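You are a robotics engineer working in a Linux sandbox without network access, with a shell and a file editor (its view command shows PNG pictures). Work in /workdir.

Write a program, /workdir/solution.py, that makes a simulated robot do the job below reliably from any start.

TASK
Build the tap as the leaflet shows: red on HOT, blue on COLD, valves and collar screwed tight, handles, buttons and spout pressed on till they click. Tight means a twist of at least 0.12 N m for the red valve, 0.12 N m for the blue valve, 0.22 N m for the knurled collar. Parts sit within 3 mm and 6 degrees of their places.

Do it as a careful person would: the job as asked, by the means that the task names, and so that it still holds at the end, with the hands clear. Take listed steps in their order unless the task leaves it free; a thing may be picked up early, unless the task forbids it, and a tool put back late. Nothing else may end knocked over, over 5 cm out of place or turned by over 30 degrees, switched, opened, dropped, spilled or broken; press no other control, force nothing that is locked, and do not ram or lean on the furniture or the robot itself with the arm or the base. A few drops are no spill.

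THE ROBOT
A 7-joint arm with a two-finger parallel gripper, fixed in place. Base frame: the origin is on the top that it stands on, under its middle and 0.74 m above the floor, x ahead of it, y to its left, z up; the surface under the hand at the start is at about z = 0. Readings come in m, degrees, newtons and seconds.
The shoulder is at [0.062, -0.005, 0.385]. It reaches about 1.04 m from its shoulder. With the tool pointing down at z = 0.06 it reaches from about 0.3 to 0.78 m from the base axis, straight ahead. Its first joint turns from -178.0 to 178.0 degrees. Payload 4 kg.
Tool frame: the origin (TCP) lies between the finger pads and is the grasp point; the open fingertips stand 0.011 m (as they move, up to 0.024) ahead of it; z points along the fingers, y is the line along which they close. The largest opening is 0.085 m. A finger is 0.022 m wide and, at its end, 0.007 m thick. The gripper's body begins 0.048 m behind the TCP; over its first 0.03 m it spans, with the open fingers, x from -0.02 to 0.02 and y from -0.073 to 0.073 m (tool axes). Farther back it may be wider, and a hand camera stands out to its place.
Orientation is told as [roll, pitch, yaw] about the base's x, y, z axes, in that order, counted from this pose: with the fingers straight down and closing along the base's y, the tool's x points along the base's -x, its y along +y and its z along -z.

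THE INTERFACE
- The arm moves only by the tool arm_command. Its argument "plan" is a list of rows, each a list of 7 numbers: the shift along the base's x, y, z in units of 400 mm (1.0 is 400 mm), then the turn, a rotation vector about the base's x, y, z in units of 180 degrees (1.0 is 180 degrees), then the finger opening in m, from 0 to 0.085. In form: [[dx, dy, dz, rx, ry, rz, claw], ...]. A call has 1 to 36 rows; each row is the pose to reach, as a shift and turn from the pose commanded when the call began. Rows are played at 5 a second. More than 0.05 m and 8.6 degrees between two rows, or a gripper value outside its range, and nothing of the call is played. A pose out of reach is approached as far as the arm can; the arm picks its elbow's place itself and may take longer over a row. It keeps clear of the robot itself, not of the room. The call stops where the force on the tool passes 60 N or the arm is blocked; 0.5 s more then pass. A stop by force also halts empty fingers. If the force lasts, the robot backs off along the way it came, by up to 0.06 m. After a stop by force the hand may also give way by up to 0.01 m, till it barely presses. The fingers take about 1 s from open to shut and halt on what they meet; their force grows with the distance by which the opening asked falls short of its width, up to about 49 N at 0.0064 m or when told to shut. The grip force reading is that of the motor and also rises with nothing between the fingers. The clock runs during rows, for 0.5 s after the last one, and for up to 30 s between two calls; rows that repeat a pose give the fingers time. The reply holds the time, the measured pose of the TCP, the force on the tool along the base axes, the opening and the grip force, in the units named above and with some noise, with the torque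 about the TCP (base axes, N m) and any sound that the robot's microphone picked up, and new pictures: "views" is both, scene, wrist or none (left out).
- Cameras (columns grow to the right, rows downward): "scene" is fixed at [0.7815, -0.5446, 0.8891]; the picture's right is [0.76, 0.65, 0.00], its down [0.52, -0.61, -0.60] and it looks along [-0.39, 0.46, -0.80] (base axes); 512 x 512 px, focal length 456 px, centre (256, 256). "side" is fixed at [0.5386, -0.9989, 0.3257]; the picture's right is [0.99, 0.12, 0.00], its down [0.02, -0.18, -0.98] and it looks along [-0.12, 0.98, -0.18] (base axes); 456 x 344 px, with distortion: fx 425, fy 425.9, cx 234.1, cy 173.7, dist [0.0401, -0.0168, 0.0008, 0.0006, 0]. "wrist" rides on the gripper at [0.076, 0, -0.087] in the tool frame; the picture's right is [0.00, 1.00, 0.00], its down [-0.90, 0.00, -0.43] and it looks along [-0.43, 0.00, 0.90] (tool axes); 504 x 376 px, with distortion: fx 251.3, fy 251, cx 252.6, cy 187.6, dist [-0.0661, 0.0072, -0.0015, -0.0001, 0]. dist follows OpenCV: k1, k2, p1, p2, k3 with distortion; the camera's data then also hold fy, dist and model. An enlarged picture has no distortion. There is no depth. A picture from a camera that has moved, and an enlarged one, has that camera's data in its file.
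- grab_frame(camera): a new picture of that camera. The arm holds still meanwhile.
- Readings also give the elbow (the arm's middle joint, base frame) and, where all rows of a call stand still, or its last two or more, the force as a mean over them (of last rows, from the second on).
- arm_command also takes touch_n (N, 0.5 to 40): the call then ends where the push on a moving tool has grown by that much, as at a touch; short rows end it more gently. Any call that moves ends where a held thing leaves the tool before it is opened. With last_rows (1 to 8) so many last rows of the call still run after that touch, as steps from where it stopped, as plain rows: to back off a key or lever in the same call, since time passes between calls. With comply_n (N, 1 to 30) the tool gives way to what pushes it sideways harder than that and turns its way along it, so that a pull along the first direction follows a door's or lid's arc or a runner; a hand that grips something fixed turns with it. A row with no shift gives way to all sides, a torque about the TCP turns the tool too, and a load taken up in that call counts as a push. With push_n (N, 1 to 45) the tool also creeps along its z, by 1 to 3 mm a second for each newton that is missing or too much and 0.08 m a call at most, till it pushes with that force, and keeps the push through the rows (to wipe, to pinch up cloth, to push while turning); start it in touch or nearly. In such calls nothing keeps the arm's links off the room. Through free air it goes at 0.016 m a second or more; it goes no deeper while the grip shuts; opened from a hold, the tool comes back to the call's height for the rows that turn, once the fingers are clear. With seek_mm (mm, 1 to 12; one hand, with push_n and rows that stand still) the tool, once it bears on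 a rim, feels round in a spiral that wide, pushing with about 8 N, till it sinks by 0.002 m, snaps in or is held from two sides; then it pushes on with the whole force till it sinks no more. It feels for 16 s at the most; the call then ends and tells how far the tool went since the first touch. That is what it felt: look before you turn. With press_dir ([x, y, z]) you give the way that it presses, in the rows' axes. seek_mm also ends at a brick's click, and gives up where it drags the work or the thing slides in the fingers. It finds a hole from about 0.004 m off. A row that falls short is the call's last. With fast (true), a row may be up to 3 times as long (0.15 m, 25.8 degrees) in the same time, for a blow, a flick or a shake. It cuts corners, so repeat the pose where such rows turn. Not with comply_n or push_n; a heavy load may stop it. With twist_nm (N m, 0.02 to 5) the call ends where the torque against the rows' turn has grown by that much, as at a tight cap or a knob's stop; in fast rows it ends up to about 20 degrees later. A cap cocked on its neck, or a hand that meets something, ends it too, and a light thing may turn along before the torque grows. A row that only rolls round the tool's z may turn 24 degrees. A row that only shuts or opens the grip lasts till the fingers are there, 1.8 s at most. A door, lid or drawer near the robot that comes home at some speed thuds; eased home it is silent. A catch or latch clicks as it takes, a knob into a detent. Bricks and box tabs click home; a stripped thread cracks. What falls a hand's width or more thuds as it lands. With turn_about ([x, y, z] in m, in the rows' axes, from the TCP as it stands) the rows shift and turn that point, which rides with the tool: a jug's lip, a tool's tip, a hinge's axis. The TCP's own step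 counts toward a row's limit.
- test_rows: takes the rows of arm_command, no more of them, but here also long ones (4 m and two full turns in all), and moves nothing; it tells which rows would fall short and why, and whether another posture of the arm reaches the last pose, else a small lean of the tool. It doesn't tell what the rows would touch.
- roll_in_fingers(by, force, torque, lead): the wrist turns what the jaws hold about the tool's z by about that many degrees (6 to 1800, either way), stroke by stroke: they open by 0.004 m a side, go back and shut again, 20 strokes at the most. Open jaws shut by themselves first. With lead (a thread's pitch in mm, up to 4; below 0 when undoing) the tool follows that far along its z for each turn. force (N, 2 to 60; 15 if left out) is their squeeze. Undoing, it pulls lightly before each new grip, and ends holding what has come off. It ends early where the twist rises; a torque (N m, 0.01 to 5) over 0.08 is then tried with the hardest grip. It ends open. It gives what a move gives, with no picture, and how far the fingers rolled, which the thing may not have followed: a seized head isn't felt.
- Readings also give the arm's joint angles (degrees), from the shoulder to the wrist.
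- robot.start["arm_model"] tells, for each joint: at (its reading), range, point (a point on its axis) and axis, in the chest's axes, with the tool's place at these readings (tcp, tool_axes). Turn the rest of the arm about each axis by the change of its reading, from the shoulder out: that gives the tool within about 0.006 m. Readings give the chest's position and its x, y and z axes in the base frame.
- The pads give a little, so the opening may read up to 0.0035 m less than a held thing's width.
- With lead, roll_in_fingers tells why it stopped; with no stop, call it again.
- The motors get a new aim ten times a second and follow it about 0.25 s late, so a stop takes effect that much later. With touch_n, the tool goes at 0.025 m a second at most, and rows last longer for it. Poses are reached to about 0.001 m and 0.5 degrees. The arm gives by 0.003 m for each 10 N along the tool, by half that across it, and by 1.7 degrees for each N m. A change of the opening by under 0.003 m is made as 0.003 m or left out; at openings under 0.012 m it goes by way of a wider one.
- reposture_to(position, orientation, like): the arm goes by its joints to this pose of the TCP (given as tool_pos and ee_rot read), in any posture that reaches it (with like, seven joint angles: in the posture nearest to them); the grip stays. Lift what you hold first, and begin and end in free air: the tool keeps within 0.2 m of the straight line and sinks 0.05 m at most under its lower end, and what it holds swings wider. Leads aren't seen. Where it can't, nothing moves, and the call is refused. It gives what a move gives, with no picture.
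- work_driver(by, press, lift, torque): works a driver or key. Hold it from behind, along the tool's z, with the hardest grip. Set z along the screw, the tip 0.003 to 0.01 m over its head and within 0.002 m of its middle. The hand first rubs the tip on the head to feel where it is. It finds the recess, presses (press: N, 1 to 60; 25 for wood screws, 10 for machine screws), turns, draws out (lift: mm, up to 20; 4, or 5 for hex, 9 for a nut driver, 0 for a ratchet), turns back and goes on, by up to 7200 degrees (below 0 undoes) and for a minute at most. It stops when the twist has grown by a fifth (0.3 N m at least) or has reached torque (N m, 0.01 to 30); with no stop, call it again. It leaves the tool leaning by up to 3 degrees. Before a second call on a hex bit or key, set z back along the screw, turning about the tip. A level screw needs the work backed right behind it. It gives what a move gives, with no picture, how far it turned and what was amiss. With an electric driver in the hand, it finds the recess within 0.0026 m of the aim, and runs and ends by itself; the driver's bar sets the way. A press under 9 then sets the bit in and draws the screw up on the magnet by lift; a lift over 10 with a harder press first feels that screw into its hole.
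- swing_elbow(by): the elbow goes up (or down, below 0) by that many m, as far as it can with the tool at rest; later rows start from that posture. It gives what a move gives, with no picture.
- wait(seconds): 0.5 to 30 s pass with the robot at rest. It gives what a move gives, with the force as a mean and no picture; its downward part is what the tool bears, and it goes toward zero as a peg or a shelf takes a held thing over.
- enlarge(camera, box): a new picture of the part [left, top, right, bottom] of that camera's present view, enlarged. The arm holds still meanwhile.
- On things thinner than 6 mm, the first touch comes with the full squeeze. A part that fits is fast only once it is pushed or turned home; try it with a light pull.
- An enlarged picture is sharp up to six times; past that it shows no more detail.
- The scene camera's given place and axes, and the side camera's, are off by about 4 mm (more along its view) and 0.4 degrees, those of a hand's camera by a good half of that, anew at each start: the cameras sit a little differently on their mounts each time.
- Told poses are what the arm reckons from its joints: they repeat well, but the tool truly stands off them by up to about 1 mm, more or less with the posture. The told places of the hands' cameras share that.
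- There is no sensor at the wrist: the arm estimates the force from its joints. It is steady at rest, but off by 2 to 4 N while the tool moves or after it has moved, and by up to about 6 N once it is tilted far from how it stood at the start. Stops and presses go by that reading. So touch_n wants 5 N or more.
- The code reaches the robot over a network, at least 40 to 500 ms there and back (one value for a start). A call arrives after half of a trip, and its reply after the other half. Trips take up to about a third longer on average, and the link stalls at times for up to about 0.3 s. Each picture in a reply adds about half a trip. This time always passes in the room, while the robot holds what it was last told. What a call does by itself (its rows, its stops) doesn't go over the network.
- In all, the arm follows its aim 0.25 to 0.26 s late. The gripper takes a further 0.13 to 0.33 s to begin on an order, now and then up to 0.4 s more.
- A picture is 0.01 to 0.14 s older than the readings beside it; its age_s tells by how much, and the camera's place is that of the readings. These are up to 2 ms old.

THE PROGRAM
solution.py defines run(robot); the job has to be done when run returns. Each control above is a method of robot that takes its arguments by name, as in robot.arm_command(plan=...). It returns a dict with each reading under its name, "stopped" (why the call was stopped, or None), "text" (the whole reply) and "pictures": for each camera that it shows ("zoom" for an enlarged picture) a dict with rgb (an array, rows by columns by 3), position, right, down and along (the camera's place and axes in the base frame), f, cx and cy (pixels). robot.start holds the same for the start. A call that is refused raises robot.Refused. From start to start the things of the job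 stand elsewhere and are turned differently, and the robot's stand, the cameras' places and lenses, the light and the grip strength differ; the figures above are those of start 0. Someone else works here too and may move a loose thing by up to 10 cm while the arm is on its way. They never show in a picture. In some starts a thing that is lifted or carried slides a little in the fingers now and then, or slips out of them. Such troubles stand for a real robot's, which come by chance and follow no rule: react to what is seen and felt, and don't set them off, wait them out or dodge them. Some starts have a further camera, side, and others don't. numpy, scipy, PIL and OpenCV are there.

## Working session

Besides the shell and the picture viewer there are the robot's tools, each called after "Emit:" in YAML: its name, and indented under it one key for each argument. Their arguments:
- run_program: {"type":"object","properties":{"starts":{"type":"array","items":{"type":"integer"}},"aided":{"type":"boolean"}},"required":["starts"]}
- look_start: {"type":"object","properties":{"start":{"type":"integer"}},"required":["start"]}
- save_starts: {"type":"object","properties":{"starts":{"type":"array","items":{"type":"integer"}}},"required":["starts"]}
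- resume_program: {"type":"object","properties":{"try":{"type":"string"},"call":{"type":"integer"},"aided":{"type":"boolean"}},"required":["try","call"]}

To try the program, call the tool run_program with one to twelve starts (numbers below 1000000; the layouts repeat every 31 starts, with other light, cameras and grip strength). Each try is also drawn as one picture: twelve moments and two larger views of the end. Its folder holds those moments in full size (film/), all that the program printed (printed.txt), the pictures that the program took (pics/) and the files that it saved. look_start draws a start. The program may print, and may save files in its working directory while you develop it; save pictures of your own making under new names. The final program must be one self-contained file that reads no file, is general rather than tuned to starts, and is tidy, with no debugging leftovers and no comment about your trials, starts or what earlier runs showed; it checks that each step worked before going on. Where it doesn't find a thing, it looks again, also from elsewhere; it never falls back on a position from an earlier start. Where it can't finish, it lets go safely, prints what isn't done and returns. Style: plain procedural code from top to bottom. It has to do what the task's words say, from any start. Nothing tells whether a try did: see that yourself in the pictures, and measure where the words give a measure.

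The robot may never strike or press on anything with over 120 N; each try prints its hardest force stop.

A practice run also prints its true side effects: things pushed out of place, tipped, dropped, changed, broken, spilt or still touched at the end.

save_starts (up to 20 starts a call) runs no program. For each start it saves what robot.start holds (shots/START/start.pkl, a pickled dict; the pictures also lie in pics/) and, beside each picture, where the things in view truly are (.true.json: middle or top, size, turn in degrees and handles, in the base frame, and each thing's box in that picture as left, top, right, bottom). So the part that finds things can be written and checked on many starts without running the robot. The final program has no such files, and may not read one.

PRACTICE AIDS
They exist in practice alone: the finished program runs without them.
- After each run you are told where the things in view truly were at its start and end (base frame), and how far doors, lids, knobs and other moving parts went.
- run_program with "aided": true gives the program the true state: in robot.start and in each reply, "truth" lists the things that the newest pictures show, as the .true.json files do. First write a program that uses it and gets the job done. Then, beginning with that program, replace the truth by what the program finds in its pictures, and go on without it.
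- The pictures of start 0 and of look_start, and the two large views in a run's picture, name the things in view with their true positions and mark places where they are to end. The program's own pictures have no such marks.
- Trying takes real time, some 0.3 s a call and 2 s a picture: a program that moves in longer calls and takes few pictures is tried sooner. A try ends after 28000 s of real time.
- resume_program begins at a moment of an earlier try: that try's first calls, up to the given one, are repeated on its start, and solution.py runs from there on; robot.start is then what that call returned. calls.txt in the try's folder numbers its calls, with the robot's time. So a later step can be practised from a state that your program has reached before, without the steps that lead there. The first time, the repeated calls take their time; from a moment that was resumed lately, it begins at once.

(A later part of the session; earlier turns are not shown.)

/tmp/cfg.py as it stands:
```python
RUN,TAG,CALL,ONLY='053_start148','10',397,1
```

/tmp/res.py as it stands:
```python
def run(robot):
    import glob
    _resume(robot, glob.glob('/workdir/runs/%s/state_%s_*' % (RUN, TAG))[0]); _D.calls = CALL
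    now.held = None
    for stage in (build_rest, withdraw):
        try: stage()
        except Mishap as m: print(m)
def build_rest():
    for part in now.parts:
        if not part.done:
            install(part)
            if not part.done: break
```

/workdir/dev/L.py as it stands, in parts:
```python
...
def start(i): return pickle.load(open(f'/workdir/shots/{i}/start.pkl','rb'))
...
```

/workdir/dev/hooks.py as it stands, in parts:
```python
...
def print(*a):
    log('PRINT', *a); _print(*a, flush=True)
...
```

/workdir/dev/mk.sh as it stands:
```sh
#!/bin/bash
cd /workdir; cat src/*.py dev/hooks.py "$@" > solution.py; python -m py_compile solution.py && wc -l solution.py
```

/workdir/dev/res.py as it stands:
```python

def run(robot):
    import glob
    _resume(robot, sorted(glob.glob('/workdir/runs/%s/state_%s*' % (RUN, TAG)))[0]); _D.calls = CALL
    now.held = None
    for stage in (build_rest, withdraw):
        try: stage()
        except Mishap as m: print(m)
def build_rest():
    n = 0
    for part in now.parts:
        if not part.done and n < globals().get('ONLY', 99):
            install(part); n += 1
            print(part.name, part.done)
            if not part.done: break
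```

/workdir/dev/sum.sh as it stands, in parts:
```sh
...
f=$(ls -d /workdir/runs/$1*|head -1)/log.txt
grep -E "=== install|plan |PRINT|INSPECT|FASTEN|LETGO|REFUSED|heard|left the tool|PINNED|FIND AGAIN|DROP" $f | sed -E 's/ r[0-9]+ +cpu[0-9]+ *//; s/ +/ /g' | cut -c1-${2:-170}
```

```bash
cd /workdir && for d in runs/05[1-6]_start* runs/04[5-9]_start*; do [ -f $d/log.txt ] && { echo "== $d"; awk '/=== install liner/,/=== install collar/' $d/log.txt | grep -B2 -A1 -E "LETGO liner \(0.0 0.0 79" | grep -v "fit #" | sed -E 's/ r[0-9]+ +cpu[0-9]+ *//; s/ +/ /g; s/J \[[^]]*\]//' | cut -c1-170; }; done 2>/dev/null | head -190
```

```text
== runs/051_start105
[ 652 c295] . arm_c 1 (2.6 -2.2 134.2 | yaw -45.1 tilt 15.8) w31.3 F [-0.8 -0.7 -0.2]  
[ 654 c296] . arm_c 6 (2.9 -2.3 126.6 | yaw -45.0 tilt 15.8) w31.3 F [-1. -0.7 4.9]  {'touch_n': 10} 
[ 654 c296] LETGO liner (0.0 0.0 79.0 | yaw 0.0 tilt 0.0)
[ 656 c297] . arm_c 1 (2.9 -2.3 126.4 | yaw -45.0 tilt 15.8) w47.1 F [ 0.3 -0.2 0.2]  
== runs/051_start136
== runs/051_start28
[1338 c528] . arm_c 1 (-0.4 -0.8 132.0 | yaw -14.9 tilt 0.1) w31.9 F [1.6 0.4 0.7]  
[1340 c529] . arm_c 6 (-0.4 -0.6 126.1 | yaw -14.9 tilt 0.2) w31.9 F [1.2 0.6 1.1]  {'touch_n': 10} >> stopped in row 6: the force on the tool changed by as much as was a
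[1340 c529] LETGO liner (0.0 0.0 79.0 | yaw -30.0 tilt 0.0)
[1341 c530] . arm_c 1 (-0.4 -0.6 126.1 | yaw -14.9 tilt 0.2) w48.5 F [1.4 1. 0.9]  
== runs/051_start59
[1588 c604] . arm_c 1 (0.6 0.6 130.5 | yaw -30.2 tilt 0.3) w32.1 F [ 0. 1.7 -0.3]  
[1589 c605] . arm_c 5 (1.4 -0.3 123.4 | yaw -30.2 tilt 0.3) w32.1 F [-0.9 1.4 5. ]  {'touch_n': 10} 
[1589 c605] LETGO liner (0.0 0.0 79.0 | yaw 0.0 tilt 0.0)
[1591 c606] . arm_c 1 (1.4 -0.3 123.4 | yaw -30.2 tilt 0.3) w48.9 F [0.1 1.7 0.6]  
== runs/052_start124
[ 851 c362] . arm_c 1 (0.5 3.0 133.1 | yaw -89.9 tilt 15.0) w31.3 F [-1.1 -0.4 3.1]  
[ 853 c363] . arm_c 5 (1.4 3.4 126.5 | yaw -89.9 tilt 14.9) w31.3 F [-0.8 -0.2 7.8]  {'touch_n': 10} 
[ 853 c363] LETGO liner (0.0 0.0 79.0 | yaw 75.0 tilt 0.0)
[ 854 c364] . arm_c 1 (1.5 3.4 126.4 | yaw -89.9 tilt 14.9) w31.3 F [-0.9 -0.1 6.5]  
== runs/052_start125
== runs/052_start126
== runs/052_start127
== runs/052_start128
== runs/052_start129
== runs/052_start130
== runs/052_start131
== runs/052_start132
== runs/052_start133
== runs/052_start134
[ 710 c324] . arm_c 1 (-0.4 0.3 130.7 | yaw 44.5 tilt 0.5) w31.6 F [-0.1 0.2 1. ]  
[ 711 c325] . arm_c 5 (-1.2 0.3 124.0 | yaw 44.6 tilt 0.6) w31.6 F [-1.3 0.5 6. ]  {'touch_n': 10} 
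[ 711 c325] LETGO liner (0.0 0.0 79.0 | yaw -135.0 tilt 0.0)
[ 713 c326] . arm_c 1 (-1.2 0.3 123.9 | yaw 44.5 tilt 0.6) w47.3 F [ 0.1 -0.2 0.5]  
== runs/052_start135
== runs/053_start137
[ 652 c303] . arm_c 1 (1.3 -0.2 132.7 | yaw -149.9 tilt 0.7) w32.0 F [0.7 2.2 1.8]  
[ 654 c304] . arm_c 6 (1.4 -0.1 124.4 | yaw -149.9 tilt 0.6) w32.0 F [-0.6 2.8 7.7]  {'touch_n': 10} 
[ 654 c304] LETGO liner (0.0 0.0 79.0 | yaw 150.0 tilt 0.0)
[ 655 c305] . arm_c 1 (1.4 -0.1 124.3 | yaw -149.9 tilt 0.6) w32.0 F [0.4 2.2 5.7]  
== runs/053_start138
[ 756 c359] . arm_c 1 (2.5 1.8 131.8 | yaw 30.1 tilt 15.2) w30.8 F [-0.9 1. -0.3]  
[ 757 c360] . arm_c 6 (3.7 2.3 122.6 | yaw 30.1 tilt 15.1) w30.8 F [-0.6 0.5 2.6]  {'touch_n': 10} 
[ 757 c360] LETGO liner (0.0 0.0 79.0 | yaw -45.0 tilt 0.0)
[ 759 c361] . arm_c 1 (2.7 2.9 121.4 | yaw 30.1 tilt 15.1) w46.8 F [-0.7 0.2 0.9]  >> heard: thud
--
[ 919 c434] . arm_c 1 (-25.1 -5.3 125.2 | yaw -164.9 tilt 53.0) w31.2 F [1.7 1.8 1.3]  
[ 921 c435] . arm_c 5 (-24.4 -4.8 120.3 | yaw -164.8 tilt 53.2) w31.2 F [0.4 0.4 1.7]  {'touch_n': 10} >> stopped in row 5: the force on the tool changed by as much as wa
[ 921 c435] LETGO liner (0.0 0.0 79.0 | yaw 105.0 tilt 0.0)
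[ 922 c436] . arm_c 1 (-24.4 -4.8 120.2 | yaw -164.8 tilt 53.2) w46.8 F [0.4 0.5 1.4]  >> heard: thud
== runs/053_start139
[ 733 c316] . arm_c 1 (-1.2 -4.9 129.9 | yaw 74.9 tilt 15.3) w30.7 F [ 1.3 0.6 -0.9]  
[ 734 c317] . arm_c 6 (-1.0 -4.4 122.5 | yaw 75.0 tilt 15.4) w30.7 F [0.7 0.2 3.8]  {'touch_n': 10} 
[ 734 c317] LETGO liner (0.0 0.0 79.0 | yaw 15.0 tilt 0.0)
[ 736 c318] . arm_c 1 (-1.0 -4.5 122.3 | yaw 74.9 tilt 15.4) w47.3 F [ 1.6 0.6 -0.6]  
== runs/053_start140
== runs/053_start141
[ 755 c299] . arm_c 1 (1.5 -1.3 131.5 | yaw 15.0 tilt 0.2) w31.6 F [ 1.2 0.7 -0.9]  
[ 758 c300] . arm_c 5 (0.6 -0.7 126.2 | yaw 15.0 tilt 0.2) w31.6 F [1.3 0.9 0.6]  {'touch_n': 10} >> stopped in row 5: the force on the tool changed by as much as was ask
[ 758 c300] LETGO liner (0.0 0.0 79.0 | yaw 15.0 tilt 0.0)
[ 759 c301] . arm_c 1 (0.6 -0.7 126.2 | yaw 15.0 tilt 0.2) w47.6 F [1.5 0.9 0.2]  
== runs/053_start142
[ 712 c300] . arm_c 1 (1.8 -0.1 129.4 | yaw 120.1 tilt 0.1) w30.7 F [-1. -0.7 0.6]  
[ 713 c301] . arm_c 5 (1.4 -0.1 122.6 | yaw 120.1 tilt 0.2) w30.7 F [-1.6 -1.3 8.5]  {'touch_n': 10} 
[ 713 c301] LETGO liner (0.0 0.0 79.0 | yaw 15.0 tilt 0.0)
[ 714 c302] . arm_c 1 (1.4 -0.1 122.6 | yaw 120.1 tilt 0.2) w30.7 F [-1.1 -1. 6.5]  
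== runs/053_start143
[ 880 c382] . arm_c 1 (-0.1 1.6 131.8 | yaw 134.8 tilt 0.3) w31.1 F [-1.5 -2.7 3.1]  
[ 882 c383] . arm_c 6 (0.7 2.0 124.8 | yaw 134.8 tilt 0.2) w31.1 F [-3.1 0.6 9.9]  {'touch_n': 10} 
[ 882 c383] LETGO liner (0.0 0.0 79.0 | yaw 15.0 tilt 0.0)
[ 883 c384] . arm_c 1 (0.7 2.0 124.8 | yaw 134.8 tilt 0.2) w31.1 F [-1.9 0.5 5.8]  
== runs/053_start144
== runs/053_start145
[1015 c421] . arm_c 1 (-0.3 -0.3 131.4 | yaw -60.0 tilt 0.4) w31.3 F [ 0.1 -3. -0.7]  
[1018 c422] . arm_c 6 (-0.5 0.1 125.7 | yaw -60.0 tilt 0.4) w31.3 F [-0.2 -3. 0.2]  {'touch_n': 10} >> stopped in row 6: the force on the tool changed by as much as was a
[1018 c422] LETGO liner (0.0 0.0 79.0 | yaw -90.0 tilt 0.0)
[1019 c423] . arm_c 1 (0.3 -0.7 125.4 | yaw -60.0 tilt 0.4) w47.1 F [ 0.3 -3. 0.5]  
== runs/053_start146
== runs/053_start147
== runs/053_start148
== runs/054_start143
== runs/055_start148
== runs/056_start109
[ 699 c305] . arm_c 1 (4.3 0.5 133.5 | yaw 14.9 tilt 15.6) w32.0 F [0.9 0.2 0.1]  
[ 701 c306] . arm_c 5 (3.5 0.6 126.3 | yaw 14.9 tilt 15.7) w32.0 F [-1.2 -1. 6. ]  {'touch_n': 10} 
[ 701 c306] LETGO liner (0.0 0.0 79.0 | yaw -15.0 tilt 0.0)
[ 703 c307] . arm_c 1 (3.5 0.5 126.2 | yaw 14.9 tilt 15.7) w47.6 F [ 0.2 -0.5 -0.1]  
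== runs/056_start110
== runs/056_start111
[ 731 c339] . arm_c 1 (-1.1 -0.2 132.1 | yaw 105.1 tilt 0.4) w31.9 F [ 0. -1. 0.5]  
[ 733 c340] . arm_c 6 (-0.5 -0.1 125.1 | yaw 105.1 tilt 0.4) w31.9 F [-0.6 -3.7 7.9]  {'touch_n': 10} 
[ 733 c340] LETGO liner (0.0 0.0 79.0 | yaw 15.0 tilt 0.0)
[ 734 c341] . arm_c 1 (-0.5 -0.1 125.1 | yaw 105.1 tilt 0.4) w31.9 F [-0.4 -3. 6. ]  
== runs/056_start112
[ 737 c342] . arm_c 1 (0.8 0.7 131.7 | yaw 119.9 tilt 0.6) w30.9 F [ 0.1 -1.1 0.9]  
[ 739 c343] . arm_c 6 (0.4 0.1 123.5 | yaw 119.8 tilt 0.5) w30.9 F [-0.7 -1.8 6.4]  {'touch_n': 10} 
[ 739 c343] LETGO liner (0.0 0.0 79.0 | yaw 0.0 tilt 0.0)
[ 740 c344] . arm_c 1 (0.5 0.2 123.4 | yaw 119.8 tilt 0.5) w30.9 F [-0.3 -1.8 4.5]  
== runs/056_start117
[ 778 c329] . arm_c 1 (-0.9 0.1 130.8 | yaw 120.3 tilt 0.4) w31.6 F [ 0. 0.5 -0.8]  
[ 780 c330] . arm_c 5 (-1.5 -0.1 123.3 | yaw 120.3 tilt 0.4) w31.6 F [ 0.1 -0.8 6.2]  {'touch_n': 10} 
[ 780 c330] LETGO liner (0.0 0.0 79.0 | yaw 105.0 tilt 0.0)
[ 781 c331] . arm_c 1 (-1.4 -0.1 123.2 | yaw 120.3 tilt 0.4) w31.6 F [0.3 1.9 3.4]  
== runs/056_start149
[ 868 c323] . arm_c 1 (-0.3 3.4 133.2 | yaw -74.6 tilt 14.7) w32.1 F [-0.7 -1.3 1.1]  
[ 870 c324] . arm_c 5 (-0.5 2.8 128.1 | yaw -74.6 tilt 14.7) w32.1 F [-0.8 -1.2 1.6]  {'touch_n': 10} >> stopped in row 5: the force on the tool changed by as much as was
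[ 870 c324] LETGO liner (0.0 0.0 79.0 | yaw -105.0 tilt 0.0)
[ 872 c325] . arm_c 1 (-0.5 2.7 128.1 | yaw -74.6 tilt 14.7) w47.6 F [-0.1 -1.2 0.6]  
== runs/056_start150
== runs/056_start151
[ 883 c372] . arm_c 1 (-0.6 -0.2 130.6 | yaw -59.9 tilt 0.6) w31.2 F [ 0.4 -0.8 -0.1]  
[ 885 c373] . arm_c 5 (0.2 0.9 123.1 | yaw -59.9 tilt 0.6) w31.2 F [ 0.7 -0.1 5.9]  {'touch_n': 10} 
[ 885 c373] LETGO liner (0.0 0.0 79.0 | yaw 45.0 tilt 0.0)
[ 887 c374] . arm_c 1 (0.2 0.9 123.0 | yaw -59.9 tilt 0.6) w47.2 F [ 1.5 -0.2 0.7]  
== runs/056_start152
== runs/056_start153
[ 883 c353] . arm_c 1 (0.5 1.1 131.4 | yaw 90.3 tilt 0.7) w31.6 F [ 0.4 -0.4 0. ]  
[ 885 c354] . arm_c 5 (1.2 0.7 124.9 | yaw 90.4 tilt 0.8) w31.6 F [-0.8 2.8 7.4]  {'touch_n': 10} 
[ 885 c354] LETGO liner (0.0 0.0 79.0 | yaw -45.0 tilt 0.0)
[ 886 c355] . arm_c 1 (1.2 0.7 124.8 | yaw 90.4 tilt 0.8) w31.6 F [-0.3 2.6 4.5]  
== runs/056_start154
[ 664 c303] . arm_c 1 (-0.3 1.3 132.0 | yaw 74.8 tilt 2.2) w31.3 F [-0.9 -1.5 0.9]  
[ 666 c304] . arm_c 5 (-0.2 1.1 123.8 | yaw 74.8 tilt 2.1) w31.3 F [-0.6 -1.6 3.9]  {'touch_n': 10} 
[ 666 c304] LETGO liner (0.0 0.0 79.0 | yaw 45.0 tilt 0.0)
[ 667 c305] . arm_c 1 (-0.3 0.9 121.8 | yaw 74.8 tilt 2.1) w47.3 F [ 0.5 -2.4 -0.9]  
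== runs/056_start167
== runs/045_start73
== runs/045_start74
== runs/045_start75
== runs/045_start76
== runs/045_start77
== runs/045_start93
== runs/045_start94
== runs/045_start95
== runs/045_start96
== runs/045_start97
== runs/045_start98
== runs/045_start99
== runs/047_start23
== runs/047_start25
== runs/047_start54
== runs/047_start85
== runs/048_start116
== runs/048_start23
== runs/048_start54
== runs/048_start85
```

```bash
cd /workdir && for s in 056_start109 056_start111 056_start112 056_start149 056_start154 053_start141; do echo "== $s"; awk '/=== install liner/,/=== install collar/' runs/$s/log.txt | grep -A400 -E "LETGO liner \(0.0 0.0 79" | grep -E "push_n|INSPECT|FASTEN" | sed -E 's/ r[0-9]+ +cpu[0-9]+ *//; s/ +/ /g; s/J \[[^]]*\]//' | cut -c1-170; done; cat dev/rs.sh; ls runs/053_start138/ runs/053_start138/pics | head -30
```

```text
== 056_start109
[ 707 c311] INSPECT liner (0.0 -0.2 78.9 | yaw -14.3 tilt 0.4)
[ 713 c315] . arm_c 12 (1.0 -0.4 124.3 | yaw 15.0 tilt 0.1) w22.0 F [-5. -3.3 27.9]  {'push_n': 30, 'press_dir': [0, 0, -1]} 
[ 716 c316] . arm_c 12 (0.3 -1.0 115.0 | yaw 15.0 tilt 0.3) w22.4 F [-10.5 -3.8 44.9]  {'push_n': 45, 'press_dir': [0, 0, -1]} 
[ 717 c317] FASTEN liner True (0.0 -0.2 60.2 | yaw -14.3 tilt 0.4)
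[ 720 c320] INSPECT liner (0.5 -0.1 59.3 | yaw -13.7 tilt 0.1)
== 056_start111
[ 739 c346] INSPECT liner (0.2 0.1 79.1 | yaw 15.9 tilt 0.3)
[ 744 c349] . arm_c 12 (0.0 0.6 128.4 | yaw 105.1 tilt 0.2) w21.6 F [-6.8 -3.5 29.8]  {'push_n': 30, 'press_dir': [0, 0, -1]} 
[ 747 c350] . arm_c 12 (0.7 0.6 114.5 | yaw 105.1 tilt 0.2) w22.5 F [-9.2 -7.8 46. ]  {'push_n': 45, 'press_dir': [0, 0, -1]} 
[ 749 c351] FASTEN liner True (0.2 0.1 59.7 | yaw 15.9 tilt 0.3)
[ 751 c354] INSPECT liner (0.3 0.0 59.0 | yaw 16.8 tilt 0.4)
== 056_start112
[ 745 c349] INSPECT liner (0.2 -0.1 77.5 | yaw -0.4 tilt 0.5)
[ 750 c352] . arm_c 12 (0.6 0.3 114.6 | yaw 119.9 tilt 0.1) w22.1 F [-7.6 -0.8 32.1]  {'push_n': 30, 'press_dir': [0, 0, -1]} 
[ 751 c353] FASTEN liner True (0.2 -0.1 59.8 | yaw -0.4 tilt 0.5)
[ 754 c356] INSPECT liner (0.2 0.1 59.3 | yaw -1.3 tilt 0.5)
== 056_start149
[ 877 c329] INSPECT liner (-0.0 -0.1 79.3 | yaw -106.2 tilt 1.0)
[ 885 c332] . arm_c 12 (0.7 -0.7 115.4 | yaw -74.6 tilt 0.1) w19.2 F [-8. -2.3 31.1]  {'push_n': 30, 'press_dir': [0, 0, -1]} 
[ 889 c336] INSPECT liner (0.2 -0.4 59.4 | yaw -106.3 tilt 0.1)
[ 897 c339] . arm_c 12 (2.5 0.1 115.2 | yaw -74.4 tilt 0.1) w18.1 F [-8.9 -2.1 30. ]  {'push_n': 30, 'press_dir': [0, 0, -1]} 
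[ 898 c340] FASTEN liner True (0.2 -0.4 60.4 | yaw -106.3 tilt 0.1)
[ 902 c343] INSPECT liner (0.3 -0.2 59.3 | yaw -106.6 tilt 0.2)
== 056_start154
[ 671 c309] INSPECT liner (0.6 0.1 77.6 | yaw 45.6 tilt 0.4)
[ 676 c312] . arm_c 12 (-0.6 -0.3 114.8 | yaw 74.9 tilt 0.1) w20.1 F [-6.6 0.8 30.4]  {'push_n': 30, 'press_dir': [0, 0, -1]} 
[ 678 c313] FASTEN liner True (0.6 0.1 60.0 | yaw 45.6 tilt 0.4)
[ 680 c316] INSPECT liner (0.8 0.1 59.1 | yaw 46.0 tilt 0.8)
== 053_start141
[ 764 c305] INSPECT liner (-0.1 -0.2 78.0 | yaw 14.2 tilt 5.0)
[ 771 c308] . arm_c 12 (3.3 0.9 114.8 | yaw 14.9 tilt 0.4) w21.1 F [-3.4 -2.1 28.3]  {'push_n': 30, 'press_dir': [0, 0, -1]} 
[ 772 c309] FASTEN liner True (-0.1 -0.2 60.0 | yaw 14.2 tilt 5.0)
[ 775 c312] INSPECT liner (0.9 -0.0 59.3 | yaw 14.3 tilt 1.2)
#!/bin/bash
# rs.sh RUN TAG CALL [ONLY]
cd /workdir; echo "RUN,TAG,CALL,ONLY='$1','$2',$3,${4:-1}" > /tmp/cfg.py; dev/mk.sh /tmp/cfg.py dev/res.py
runs/053_start138/:
calls.txt
film
film.png
fit_001.jpg
fit_002.jpg
fit_003.jpg
fit_004.jpg
fit_005.jpg
fit_006.jpg
fit_007.jpg
fit_008.jpg
fit_009.jpg
fit_010.jpg
fit_011.jpg
fit_012.jpg
fit_013.jpg
fit_014.jpg
fit_015.jpg
fit_016.jpg
fit_017.jpg
fit_018.jpg
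fit_019.jpg
fit_020.jpg
fit_021.jpg
fit_022.jpg
fit_023.jpg
fit_024.jpg
fit_025.jpg
fit_026.jpg
```

```bash
cd /workdir && sed -n 355,366p runs/053_start138/calls.txt | cut -c1-220; sed -n 432,440p runs/053_start138/calls.txt | cut -c1-220; cat dev/res.py; grep -n "def look" -A28 src/e_look.py | head -60
```

```text
355 753.8 s reposture_to
356 754.5 s arm_command
357 754.6 s enlarge
358 754.8 s enlarge
359 756.0 s arm_command
360 757.8 s arm_command
361 759.2 s arm_command
362 760.4 s arm_command
363 761.7 s arm_command
364 762.8 s arm_command
365 762.9 s enlarge
366 767.4 s reposture_to
432 918.2 s enlarge
433 918.3 s enlarge
434 919.4 s arm_command
435 921.2 s arm_command
436 922.6 s arm_command
437 923.8 s arm_command
438 925.1 s arm_command
439 926.3 s arm_command
440 930.3 s reposture_to

def run(robot):
    import glob
    _resume(robot, sorted(glob.glob('/workdir/runs/%s/state_%s*' % (RUN, TAG)))[0]); _D.calls = CALL
    now.held = None
    for stage in (build_rest, withdraw):
        try: stage()
        except Mishap as m: print(m)
def build_rest():
    n = 0
    for part in now.parts:
        if not part.done and n < globals().get('ONLY', 99):
            install(part); n += 1
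            print(part.name, part.done)
            if not part.done: break
16:def look(name, point=None, window=0.0):
17-    """A new view through a camera: all of it, or a window of that height round a point."""
18-    camera = now.cameras[name]
19-    middle = half = camera.size / 2
20-    if point is not None:
21-        pose = (now.tool if name == 'wrist' else np.eye(4)) @ camera.mount @ camera.fix
22-        local = np.maximum(carry(inverse(pose), point), (-1, -1, 0.02))
23-        half = half * np.clip(window * camera.lens[0, 0] * norm(local) / local[2] ** 2 / camera.size[1], 1 / 6, 1)
24-        middle = cv2.projectPoints(local, np.zeros(3), np.zeros(3), camera.lens, camera.distortion)[0].ravel()
25-        middle = np.clip(middle, half, camera.size - half)
26-    box = np.clip([middle - half, middle + half], 0, camera.size).ravel()
27-    picture = now.robot.enlarge(camera=name, box=box.tolist())['pictures']['zoom']
28-    boxes = arm_boxes(now.joints, now.width)[:9 if name == 'wrist' else None] / MM
29-    arm = placed(joined(*[block(*box.T, PLAIN) for box in boxes]), now.tool)
30-    view = new_view(picture, camera_pose(picture) @ camera.fix, camera.grey, arm)
31-    view.camera = name
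32-    hide(view, arm, 2)
33-    return view
34-
35-
36-def other_meshes(*left_out):
37-    meshes = [placed(thing.rough, thing.pose) for thing in known_things(*left_out)]
38-    if now.held and all(now.held is not thing for thing in left_out):
39-        meshes.append(placed(now.held.rough, now.tool @ now.hold))
40-    return meshes
41-
42-
43-def on_table(points):
44-    if now.tap.pose is None:
--
125:def lookouts(hint=None):
126-    """Move the arm over more and more of the table, and name the cameras to look through meanwhile."""
127-    yield 'scene'
128-    places = [(carry(now.tap.pose, (x, y, 0)), 0.42) for y in (0.12, -0.2) for x in (0, -0.33, 0.33)]
129-    if hint is not None:
130-        places = sorted(places + [(hint * (1, 1, 0), 0.34)], key=lambda place: norm(place[0] - hint))
131-    for index, (place, distance) in enumerate(places):
132-        if view_from_above(place, distance):
133-            yield from ('wrist', 'scene') if index % 2 == 0 else ('wrist',)
134-
135-
136-def find(wanted):
137-    for camera in lookouts():
138-        find_in(camera, [thing for thing in wanted if thing.pose is None])
139-        if all(thing.pose is not None for thing in wanted):
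140-            break
141-
142-
143-def on_column(part, point):
144-    """Whether a point is at or over the top of the column that a part goes on."""
145-    x, y, z = carry(inverse(now.tap.pose), point)
146-    return math.hypot(x - part.x, y) < 0.04 and z > 0.06
147-
148-
149-def inside_tap(part, pose):
150-    """Whether a pose would have a part within the tap's board, or lower on a column than it can get."""
151-    x, y, z = carry(inverse(now.tap.pose), centre_of(part, pose))
152-    lowest = part.home + middle_of(part.mesh)[2] - 5 * MM if abs(x - part.x) < 0.02 else 0.07
153-    in_column = math.hypot(wrapped(x, 0.09), y) < 0.02 and z < lowest and part.kind != 'spout'
```

```bash
cd /workdir && cat > solution.py <<'EOF'
import numpy as np
from PIL import Image
def run(robot):
    tiles=[]
    def snap(tag):
        w=robot.enlarge(camera='wrist',box=[190,130,316,224])['pictures']['zoom']['rgb']
        pic=robot.start['pictures'].get('scene')
        tiles.append(np.array(Image.fromarray(w).resize((504,376))))
    r=robot.start
    print(r['tool_pos'],r['ee_rot'],r['force'],r['gripper_width'])
    snap('a')
    for w in (0.031,0.034,0.038,0.042,0.047):
        r=robot.arm_command(plan=[[0,0,0,0,0,0,w]])
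        print(w,r['tool_pos'],r['force'],r['gripper_width'],r.get('heard'))
        snap(w)
    Image.fromarray(np.vstack([np.hstack(tiles[:3]),np.hstack(tiles[3:6])])).save('strip.png')
EOF
```

```text
(no output)
```

Emit:
resume_program:
  try: "053_start138"
  call: 360

```text
start 138: the program ran to its end; ended at 765 s after 11 calls; force stops 0; side effects: none; picture: runs/057_start138/film.png
truly, at the start (base frame, m): valve shroud middle [0.491, 0.255, 0.01], turned -89.0 degrees; valve shroud middle [0.765, 0.165, 0.01], turned 166.0 degrees; white spout liner middle [0.388, 0.221, 0.016], turned 1.0 degrees; red valve middle [0.264, 0.1, 0.012], turned -17.0 degrees; red cross handle middle [0.645, 0.333, 0.011], turned -13.0 degrees; red index button middle [0.835, 0.207, 0.008], turned 10.0 degrees; blue valve middle [0.567, 0.115, 0.012], turned -180.0 degrees; blue cross handle middle [0.718, 0.399, 0.011], turned 94.0 degrees; blue index button middle [0.604, 0.508, 0.008], turned 30.0 degrees; knurled collar middle [0.734, 0.264, 0.012], turned -92.0 degrees; swan neck spout middle [0.313, -0.03, 0.081], turned 45.0 degrees
truly, at the end (base frame, m): valve shroud middle [0.551, 0.213, 0.08], turned -91.0 degrees; valve shroud middle [0.424, 0.085, 0.08], turned -149.0 degrees; white spout liner middle [0.519, 0.015, 0.015], turned 154.0 degrees; red valve middle [0.424, 0.085, 0.078], turned -45.0 degrees; red cross handle middle [0.424, 0.085, 0.104], turned -45.0 degrees; red index button middle [0.424, 0.085, 0.118], turned 42.0 degrees; blue valve middle [0.551, 0.212, 0.078], turned -158.0 degrees; blue cross handle middle [0.551, 0.212, 0.104], turned 45.0 degrees; blue index button middle [0.551, 0.212, 0.118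], turned 47.0 degrees; knurled collar middle [0.734, 0.264, 0.012], turned -92.0 degrees; swan neck spout middle [0.313, -0.03, 0.081], turned 45.0 degrees; leaflet middle [0.318, 0.373, 0.133], turned 42.0 degrees
[0.4903, 0.1536, 0.1226] [-0.1, -15.1, -105.6] [-0.6, 0.5, 2.6] 0.0308
0.031 [0.4902, 0.1534, 0.121] [0.0, -0.4, 0.6] 0.0316 None
0.034 [0.4901, 0.1533, 0.1214] [0.1, -1.0, 0.7] 0.0343 None
0.038 [0.4901, 0.1533, 0.1214] [0.0, -1.0, 0.7] 0.0382 None
0.042 [0.4901, 0.1533, 0.1214] [0.0, -1.1, 0.7] 0.0425 None
0.047 [0.4901, 0.1533, 0.1214] [0.0, -1.0, 0.7] 0.0476 None
```

View /workdir/runs/057_start138/strip.png

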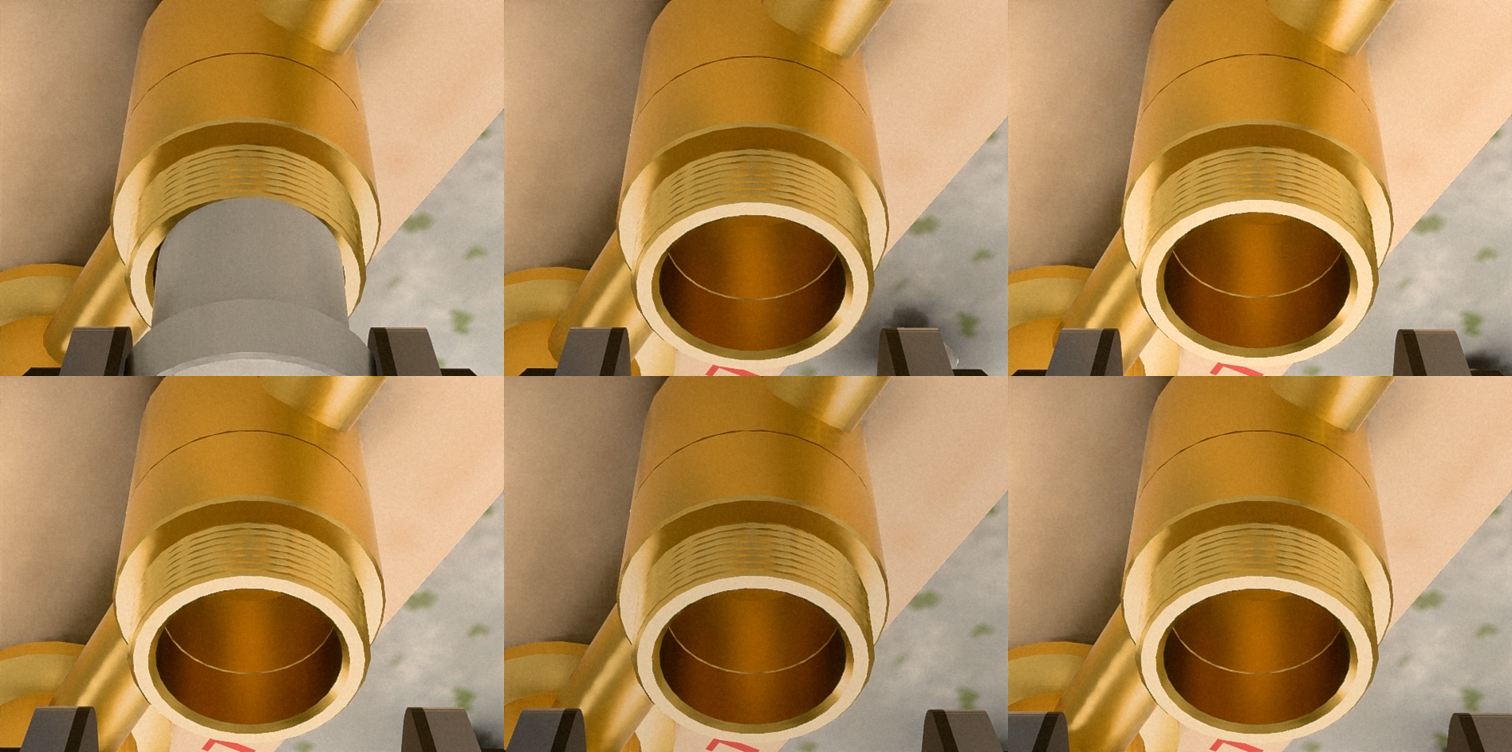

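```bash
cd /workdir/runs/053_start138 && ls | grep -E "fit_(23[5-9]|24[0-2]|3[0-2][0-9])"; ls pics | grep -E "^(349|357|358|43[0-9])"; sed -n '/c42[0-9]/,/c437/p' log.txt | tail -40 | cut -c1-170
```

```text
fit_235.jpg
fit_236.jpg
fit_237.jpg
fit_238.jpg
fit_239.jpg
fit_240.jpg
fit_241.jpg
fit_242.jpg
fit_300.jpg
fit_301.jpg
fit_302.jpg
fit_303.jpg
fit_304.jpg
fit_305.jpg
fit_306.jpg
fit_307.jpg
fit_308.jpg
fit_309.jpg
fit_310.jpg
fit_311.jpg
fit_312.jpg
fit_313.jpg
fit_314.jpg
fit_315.jpg
fit_316.jpg
fit_317.jpg
fit_318.jpg
fit_319.jpg
fit_320.jpg
fit_321.jpg
fit_322.jpg
fit_323.jpg
fit_324.jpg
fit_325.jpg
fit_326.jpg
fit_327.jpg
fit_328.jpg
fit_329.jpg
357_zoom.json
357_zoom.png
432_zoom.json
432_zoom.png
[ 901 c420 r807  cpu149]    . arm_c 1 (7.0 -134.4 66.3 | yaw -113.8 tilt 29.5) w48.0 F [-1.3 -2.1 -0.2] J [  23   58    0   92 -133  -42   49]  
[ 903 c421 r807  cpu149]    . arm_c 6 (6.7 -135.2 36.9 | yaw -113.9 tilt 29.5) w48.0 F [-0.5  0.   0.8] J [  24   62    1   91 -132  -39   46] {'touch_n': 12} 
[ 905 c422 r808  cpu149]    . arm_c 1 (6.7 -135.2 36.9 | yaw -113.9 tilt 29.5) w31.2 F [-0.6 -0.1  1. ] J [  24   62    1   91 -132  -39   46]  
[ 906 c423 r809  cpu149]    . arm_c 3 (7.3 -135.4 92.4 | yaw -113.9 tilt 29.5) w31.2 F [-0.9 -0.5 -0.1] J [  22   55    0   92 -134  -44   51]  
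[ 906 c423 r810  cpu151]     route 3 0.02
[ 909 c424 r813  cpu151]    . repos 0 (21.0 -164.2 107.6 | yaw -126.9 tilt 22.9) w31.2 F [-1.7 -0.5  0.5] J [  14   48    0  102 -128  -20   39]  
[ 911 c425 r814  cpu151]    . repos 0 (25.4 -154.8 145.7 | yaw -133.3 tilt 28.2) w31.2 F [-0.3  0.2  0.9] J [   5   41    1  113 -119    5   24]  
[ 913 c426 r816  cpu151]    . repos 0 (0.1 -85.8 140.7 | yaw -142.0 tilt 35.6) w31.2 F [0.7 1.6 1.1] J [  -4   42    2  124 -111   29   10]  
[ 915 c427 r817  cpu151]    . repos 0 (-18.6 -4.8 190.0 | yaw -165.0 tilt 52.7) w31.2 F [1.1 1.8 0.6] J [ -15   43    0  134 -103   52   -4]  
[ 916 c428 r818  cpu151]    . arm_c 2 (-18.6 -4.8 150.0 | yaw -164.9 tilt 52.7) w31.2 F [-0.2  1.5  2. ] J [ -14   51    1  133 -108   55    5]  
[ 916 c429 r818  cpu151]       look [-0.8 -0.2  0.3] [ 0.13 -0.   -0.  ]
[ 916 c429 r818  cpu151]   hold before [18.2  0.  38.8] [-0.795 -0.001 -0.607]
[ 916 c430 r819  cpu151]       look [-0.8 -0.1  0.3] [ 0.14  0.02 -0.  ]
[ 916 c430 r819  cpu151]       fit #320 c430 edges 0.60 moved [ 1.   1.2 -1.3] [ 0.5 -0.4  0.4]
[ 916 c430 r819  cpu151]       fit #322 c430 edges 0.76 moved [-2.2 -3.7 -1.1] [-4.6  2.9  0.2]
[ 916 c430 r819  cpu151]   hold [17.5  0.1 42.4] [-0.8   -0.004 -0.6  ]
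[ 916 c430 r819  cpu151]       fit #323 c429 edges 0.62 moved [-2.  -0.8  0. ] [0. 0. 0.]
[ 918 c431 r820  cpu151]    . arm_c 1 (-24.8 -5.1 151.1 | yaw -164.9 tilt 52.9) w31.2 F [1.5 2.9 1.1] J [ -15   51    1  134 -109   56    6]  
[ 918 c432 r821  cpu151]       look [-1.  -0.1  0.4] [ 0.02  0.04 -0.01]
[ 918 c432 r821  cpu151]   hold before [17.5  0.1 42.4] [-0.8   -0.004 -0.6  ]
[ 918 c433 r821  cpu151]       look [-1.1 -0.1  0.5] [ 0.01  0.05 -0.02]
[ 918 c433 r821  cpu151]       fit #325 c433 edges 0.67 moved [0.3 0.  0.2] [0.  0.  0.1]
[ 918 c433 r821  cpu151]   hold [17.3 -0.1 42.5] [-0.8   -0.005 -0.6  ]
[ 918 c433 r821  cpu151]       fit #326 c432 edges 0.63 moved [-1.8 -0.6  0. ] [0. 0. 0.]
[ 919 c434 r822  cpu151]    . arm_c 1 (-25.1 -5.3 125.2 | yaw -164.9 tilt 53.0) w31.2 F [1.7 1.8 1.3] J [ -15   56    2  134 -111   57   11]  
[ 921 c435 r823  cpu151]    . arm_c 5 (-24.4 -4.8 120.3 | yaw -164.8 tilt 53.2) w31.2 F [0.4 0.4 1.7] J [ -15   57    2  133 -112   58   11] {'touch_n': 10} >> stopped in
[ 921 c435 r823  cpu151]   LETGO liner (0.0 0.0 79.0 | yaw 105.0 tilt 0.0)
[ 922 c436 r824  cpu151]    . arm_c 1 (-24.4 -4.8 120.2 | yaw -164.8 tilt 53.2) w46.8 F [0.4 0.5 1.4] J [ -15   57    2  133 -112   58   11]  >> heard: thud
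[ 923 c437 r824  cpu151]    . arm_c 3 (-25.0 -4.6 165.8 | yaw -164.8 tilt 53.2) w46.8 F [1.  2.8 1.8] J [ -15   48    1  135 -107   55    4]  
```

```bash
cd /workdir/runs/053_start138 && python -c "
from PIL import Image
ims=[Image.open(f'fit_{n}.jpg').convert('RGB') for n in (237,239,241,242,325,326)]
ims=[i.resize((600,int(600*i.height/i.width))) for i in ims]
h=max(i.height for i in ims)
o=Image.new('RGB',(1800,2*h))
for k,i in enumerate(ims): o.paste(i,((k%3)*600,(k//3)*h))
o.save('/tmp/m.png')"
```

```text
(no output)
```

View /tmp/m.png

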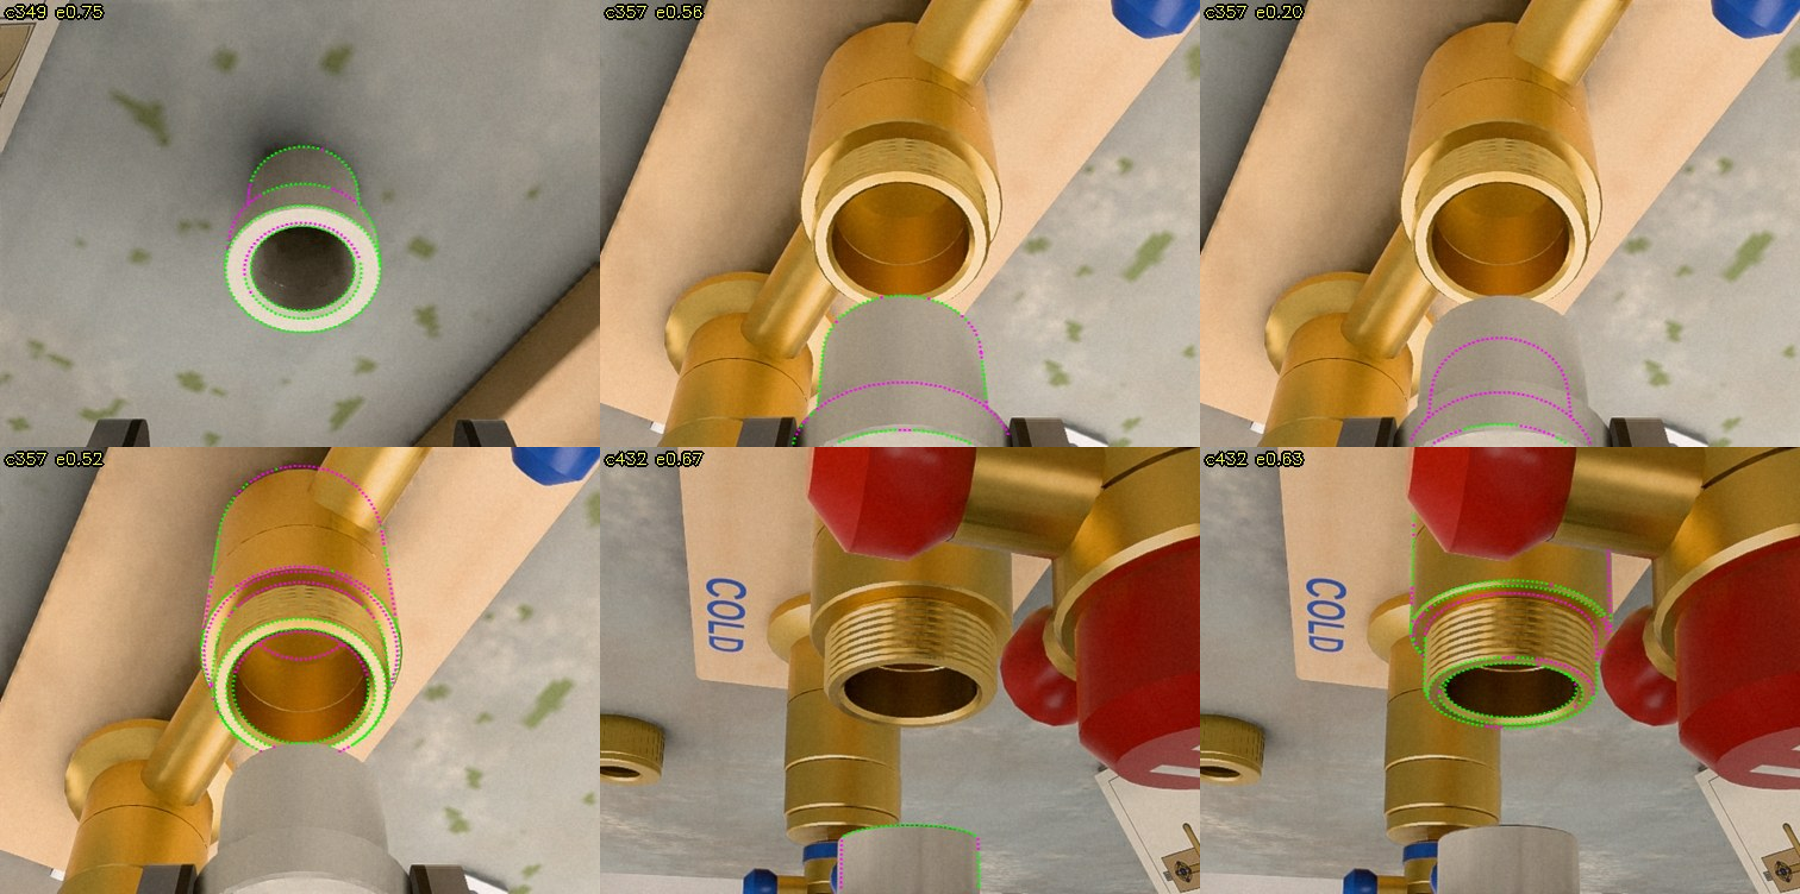

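```bash
cd /workdir && dev/mk.sh
```

```text
2026 solution.py
```

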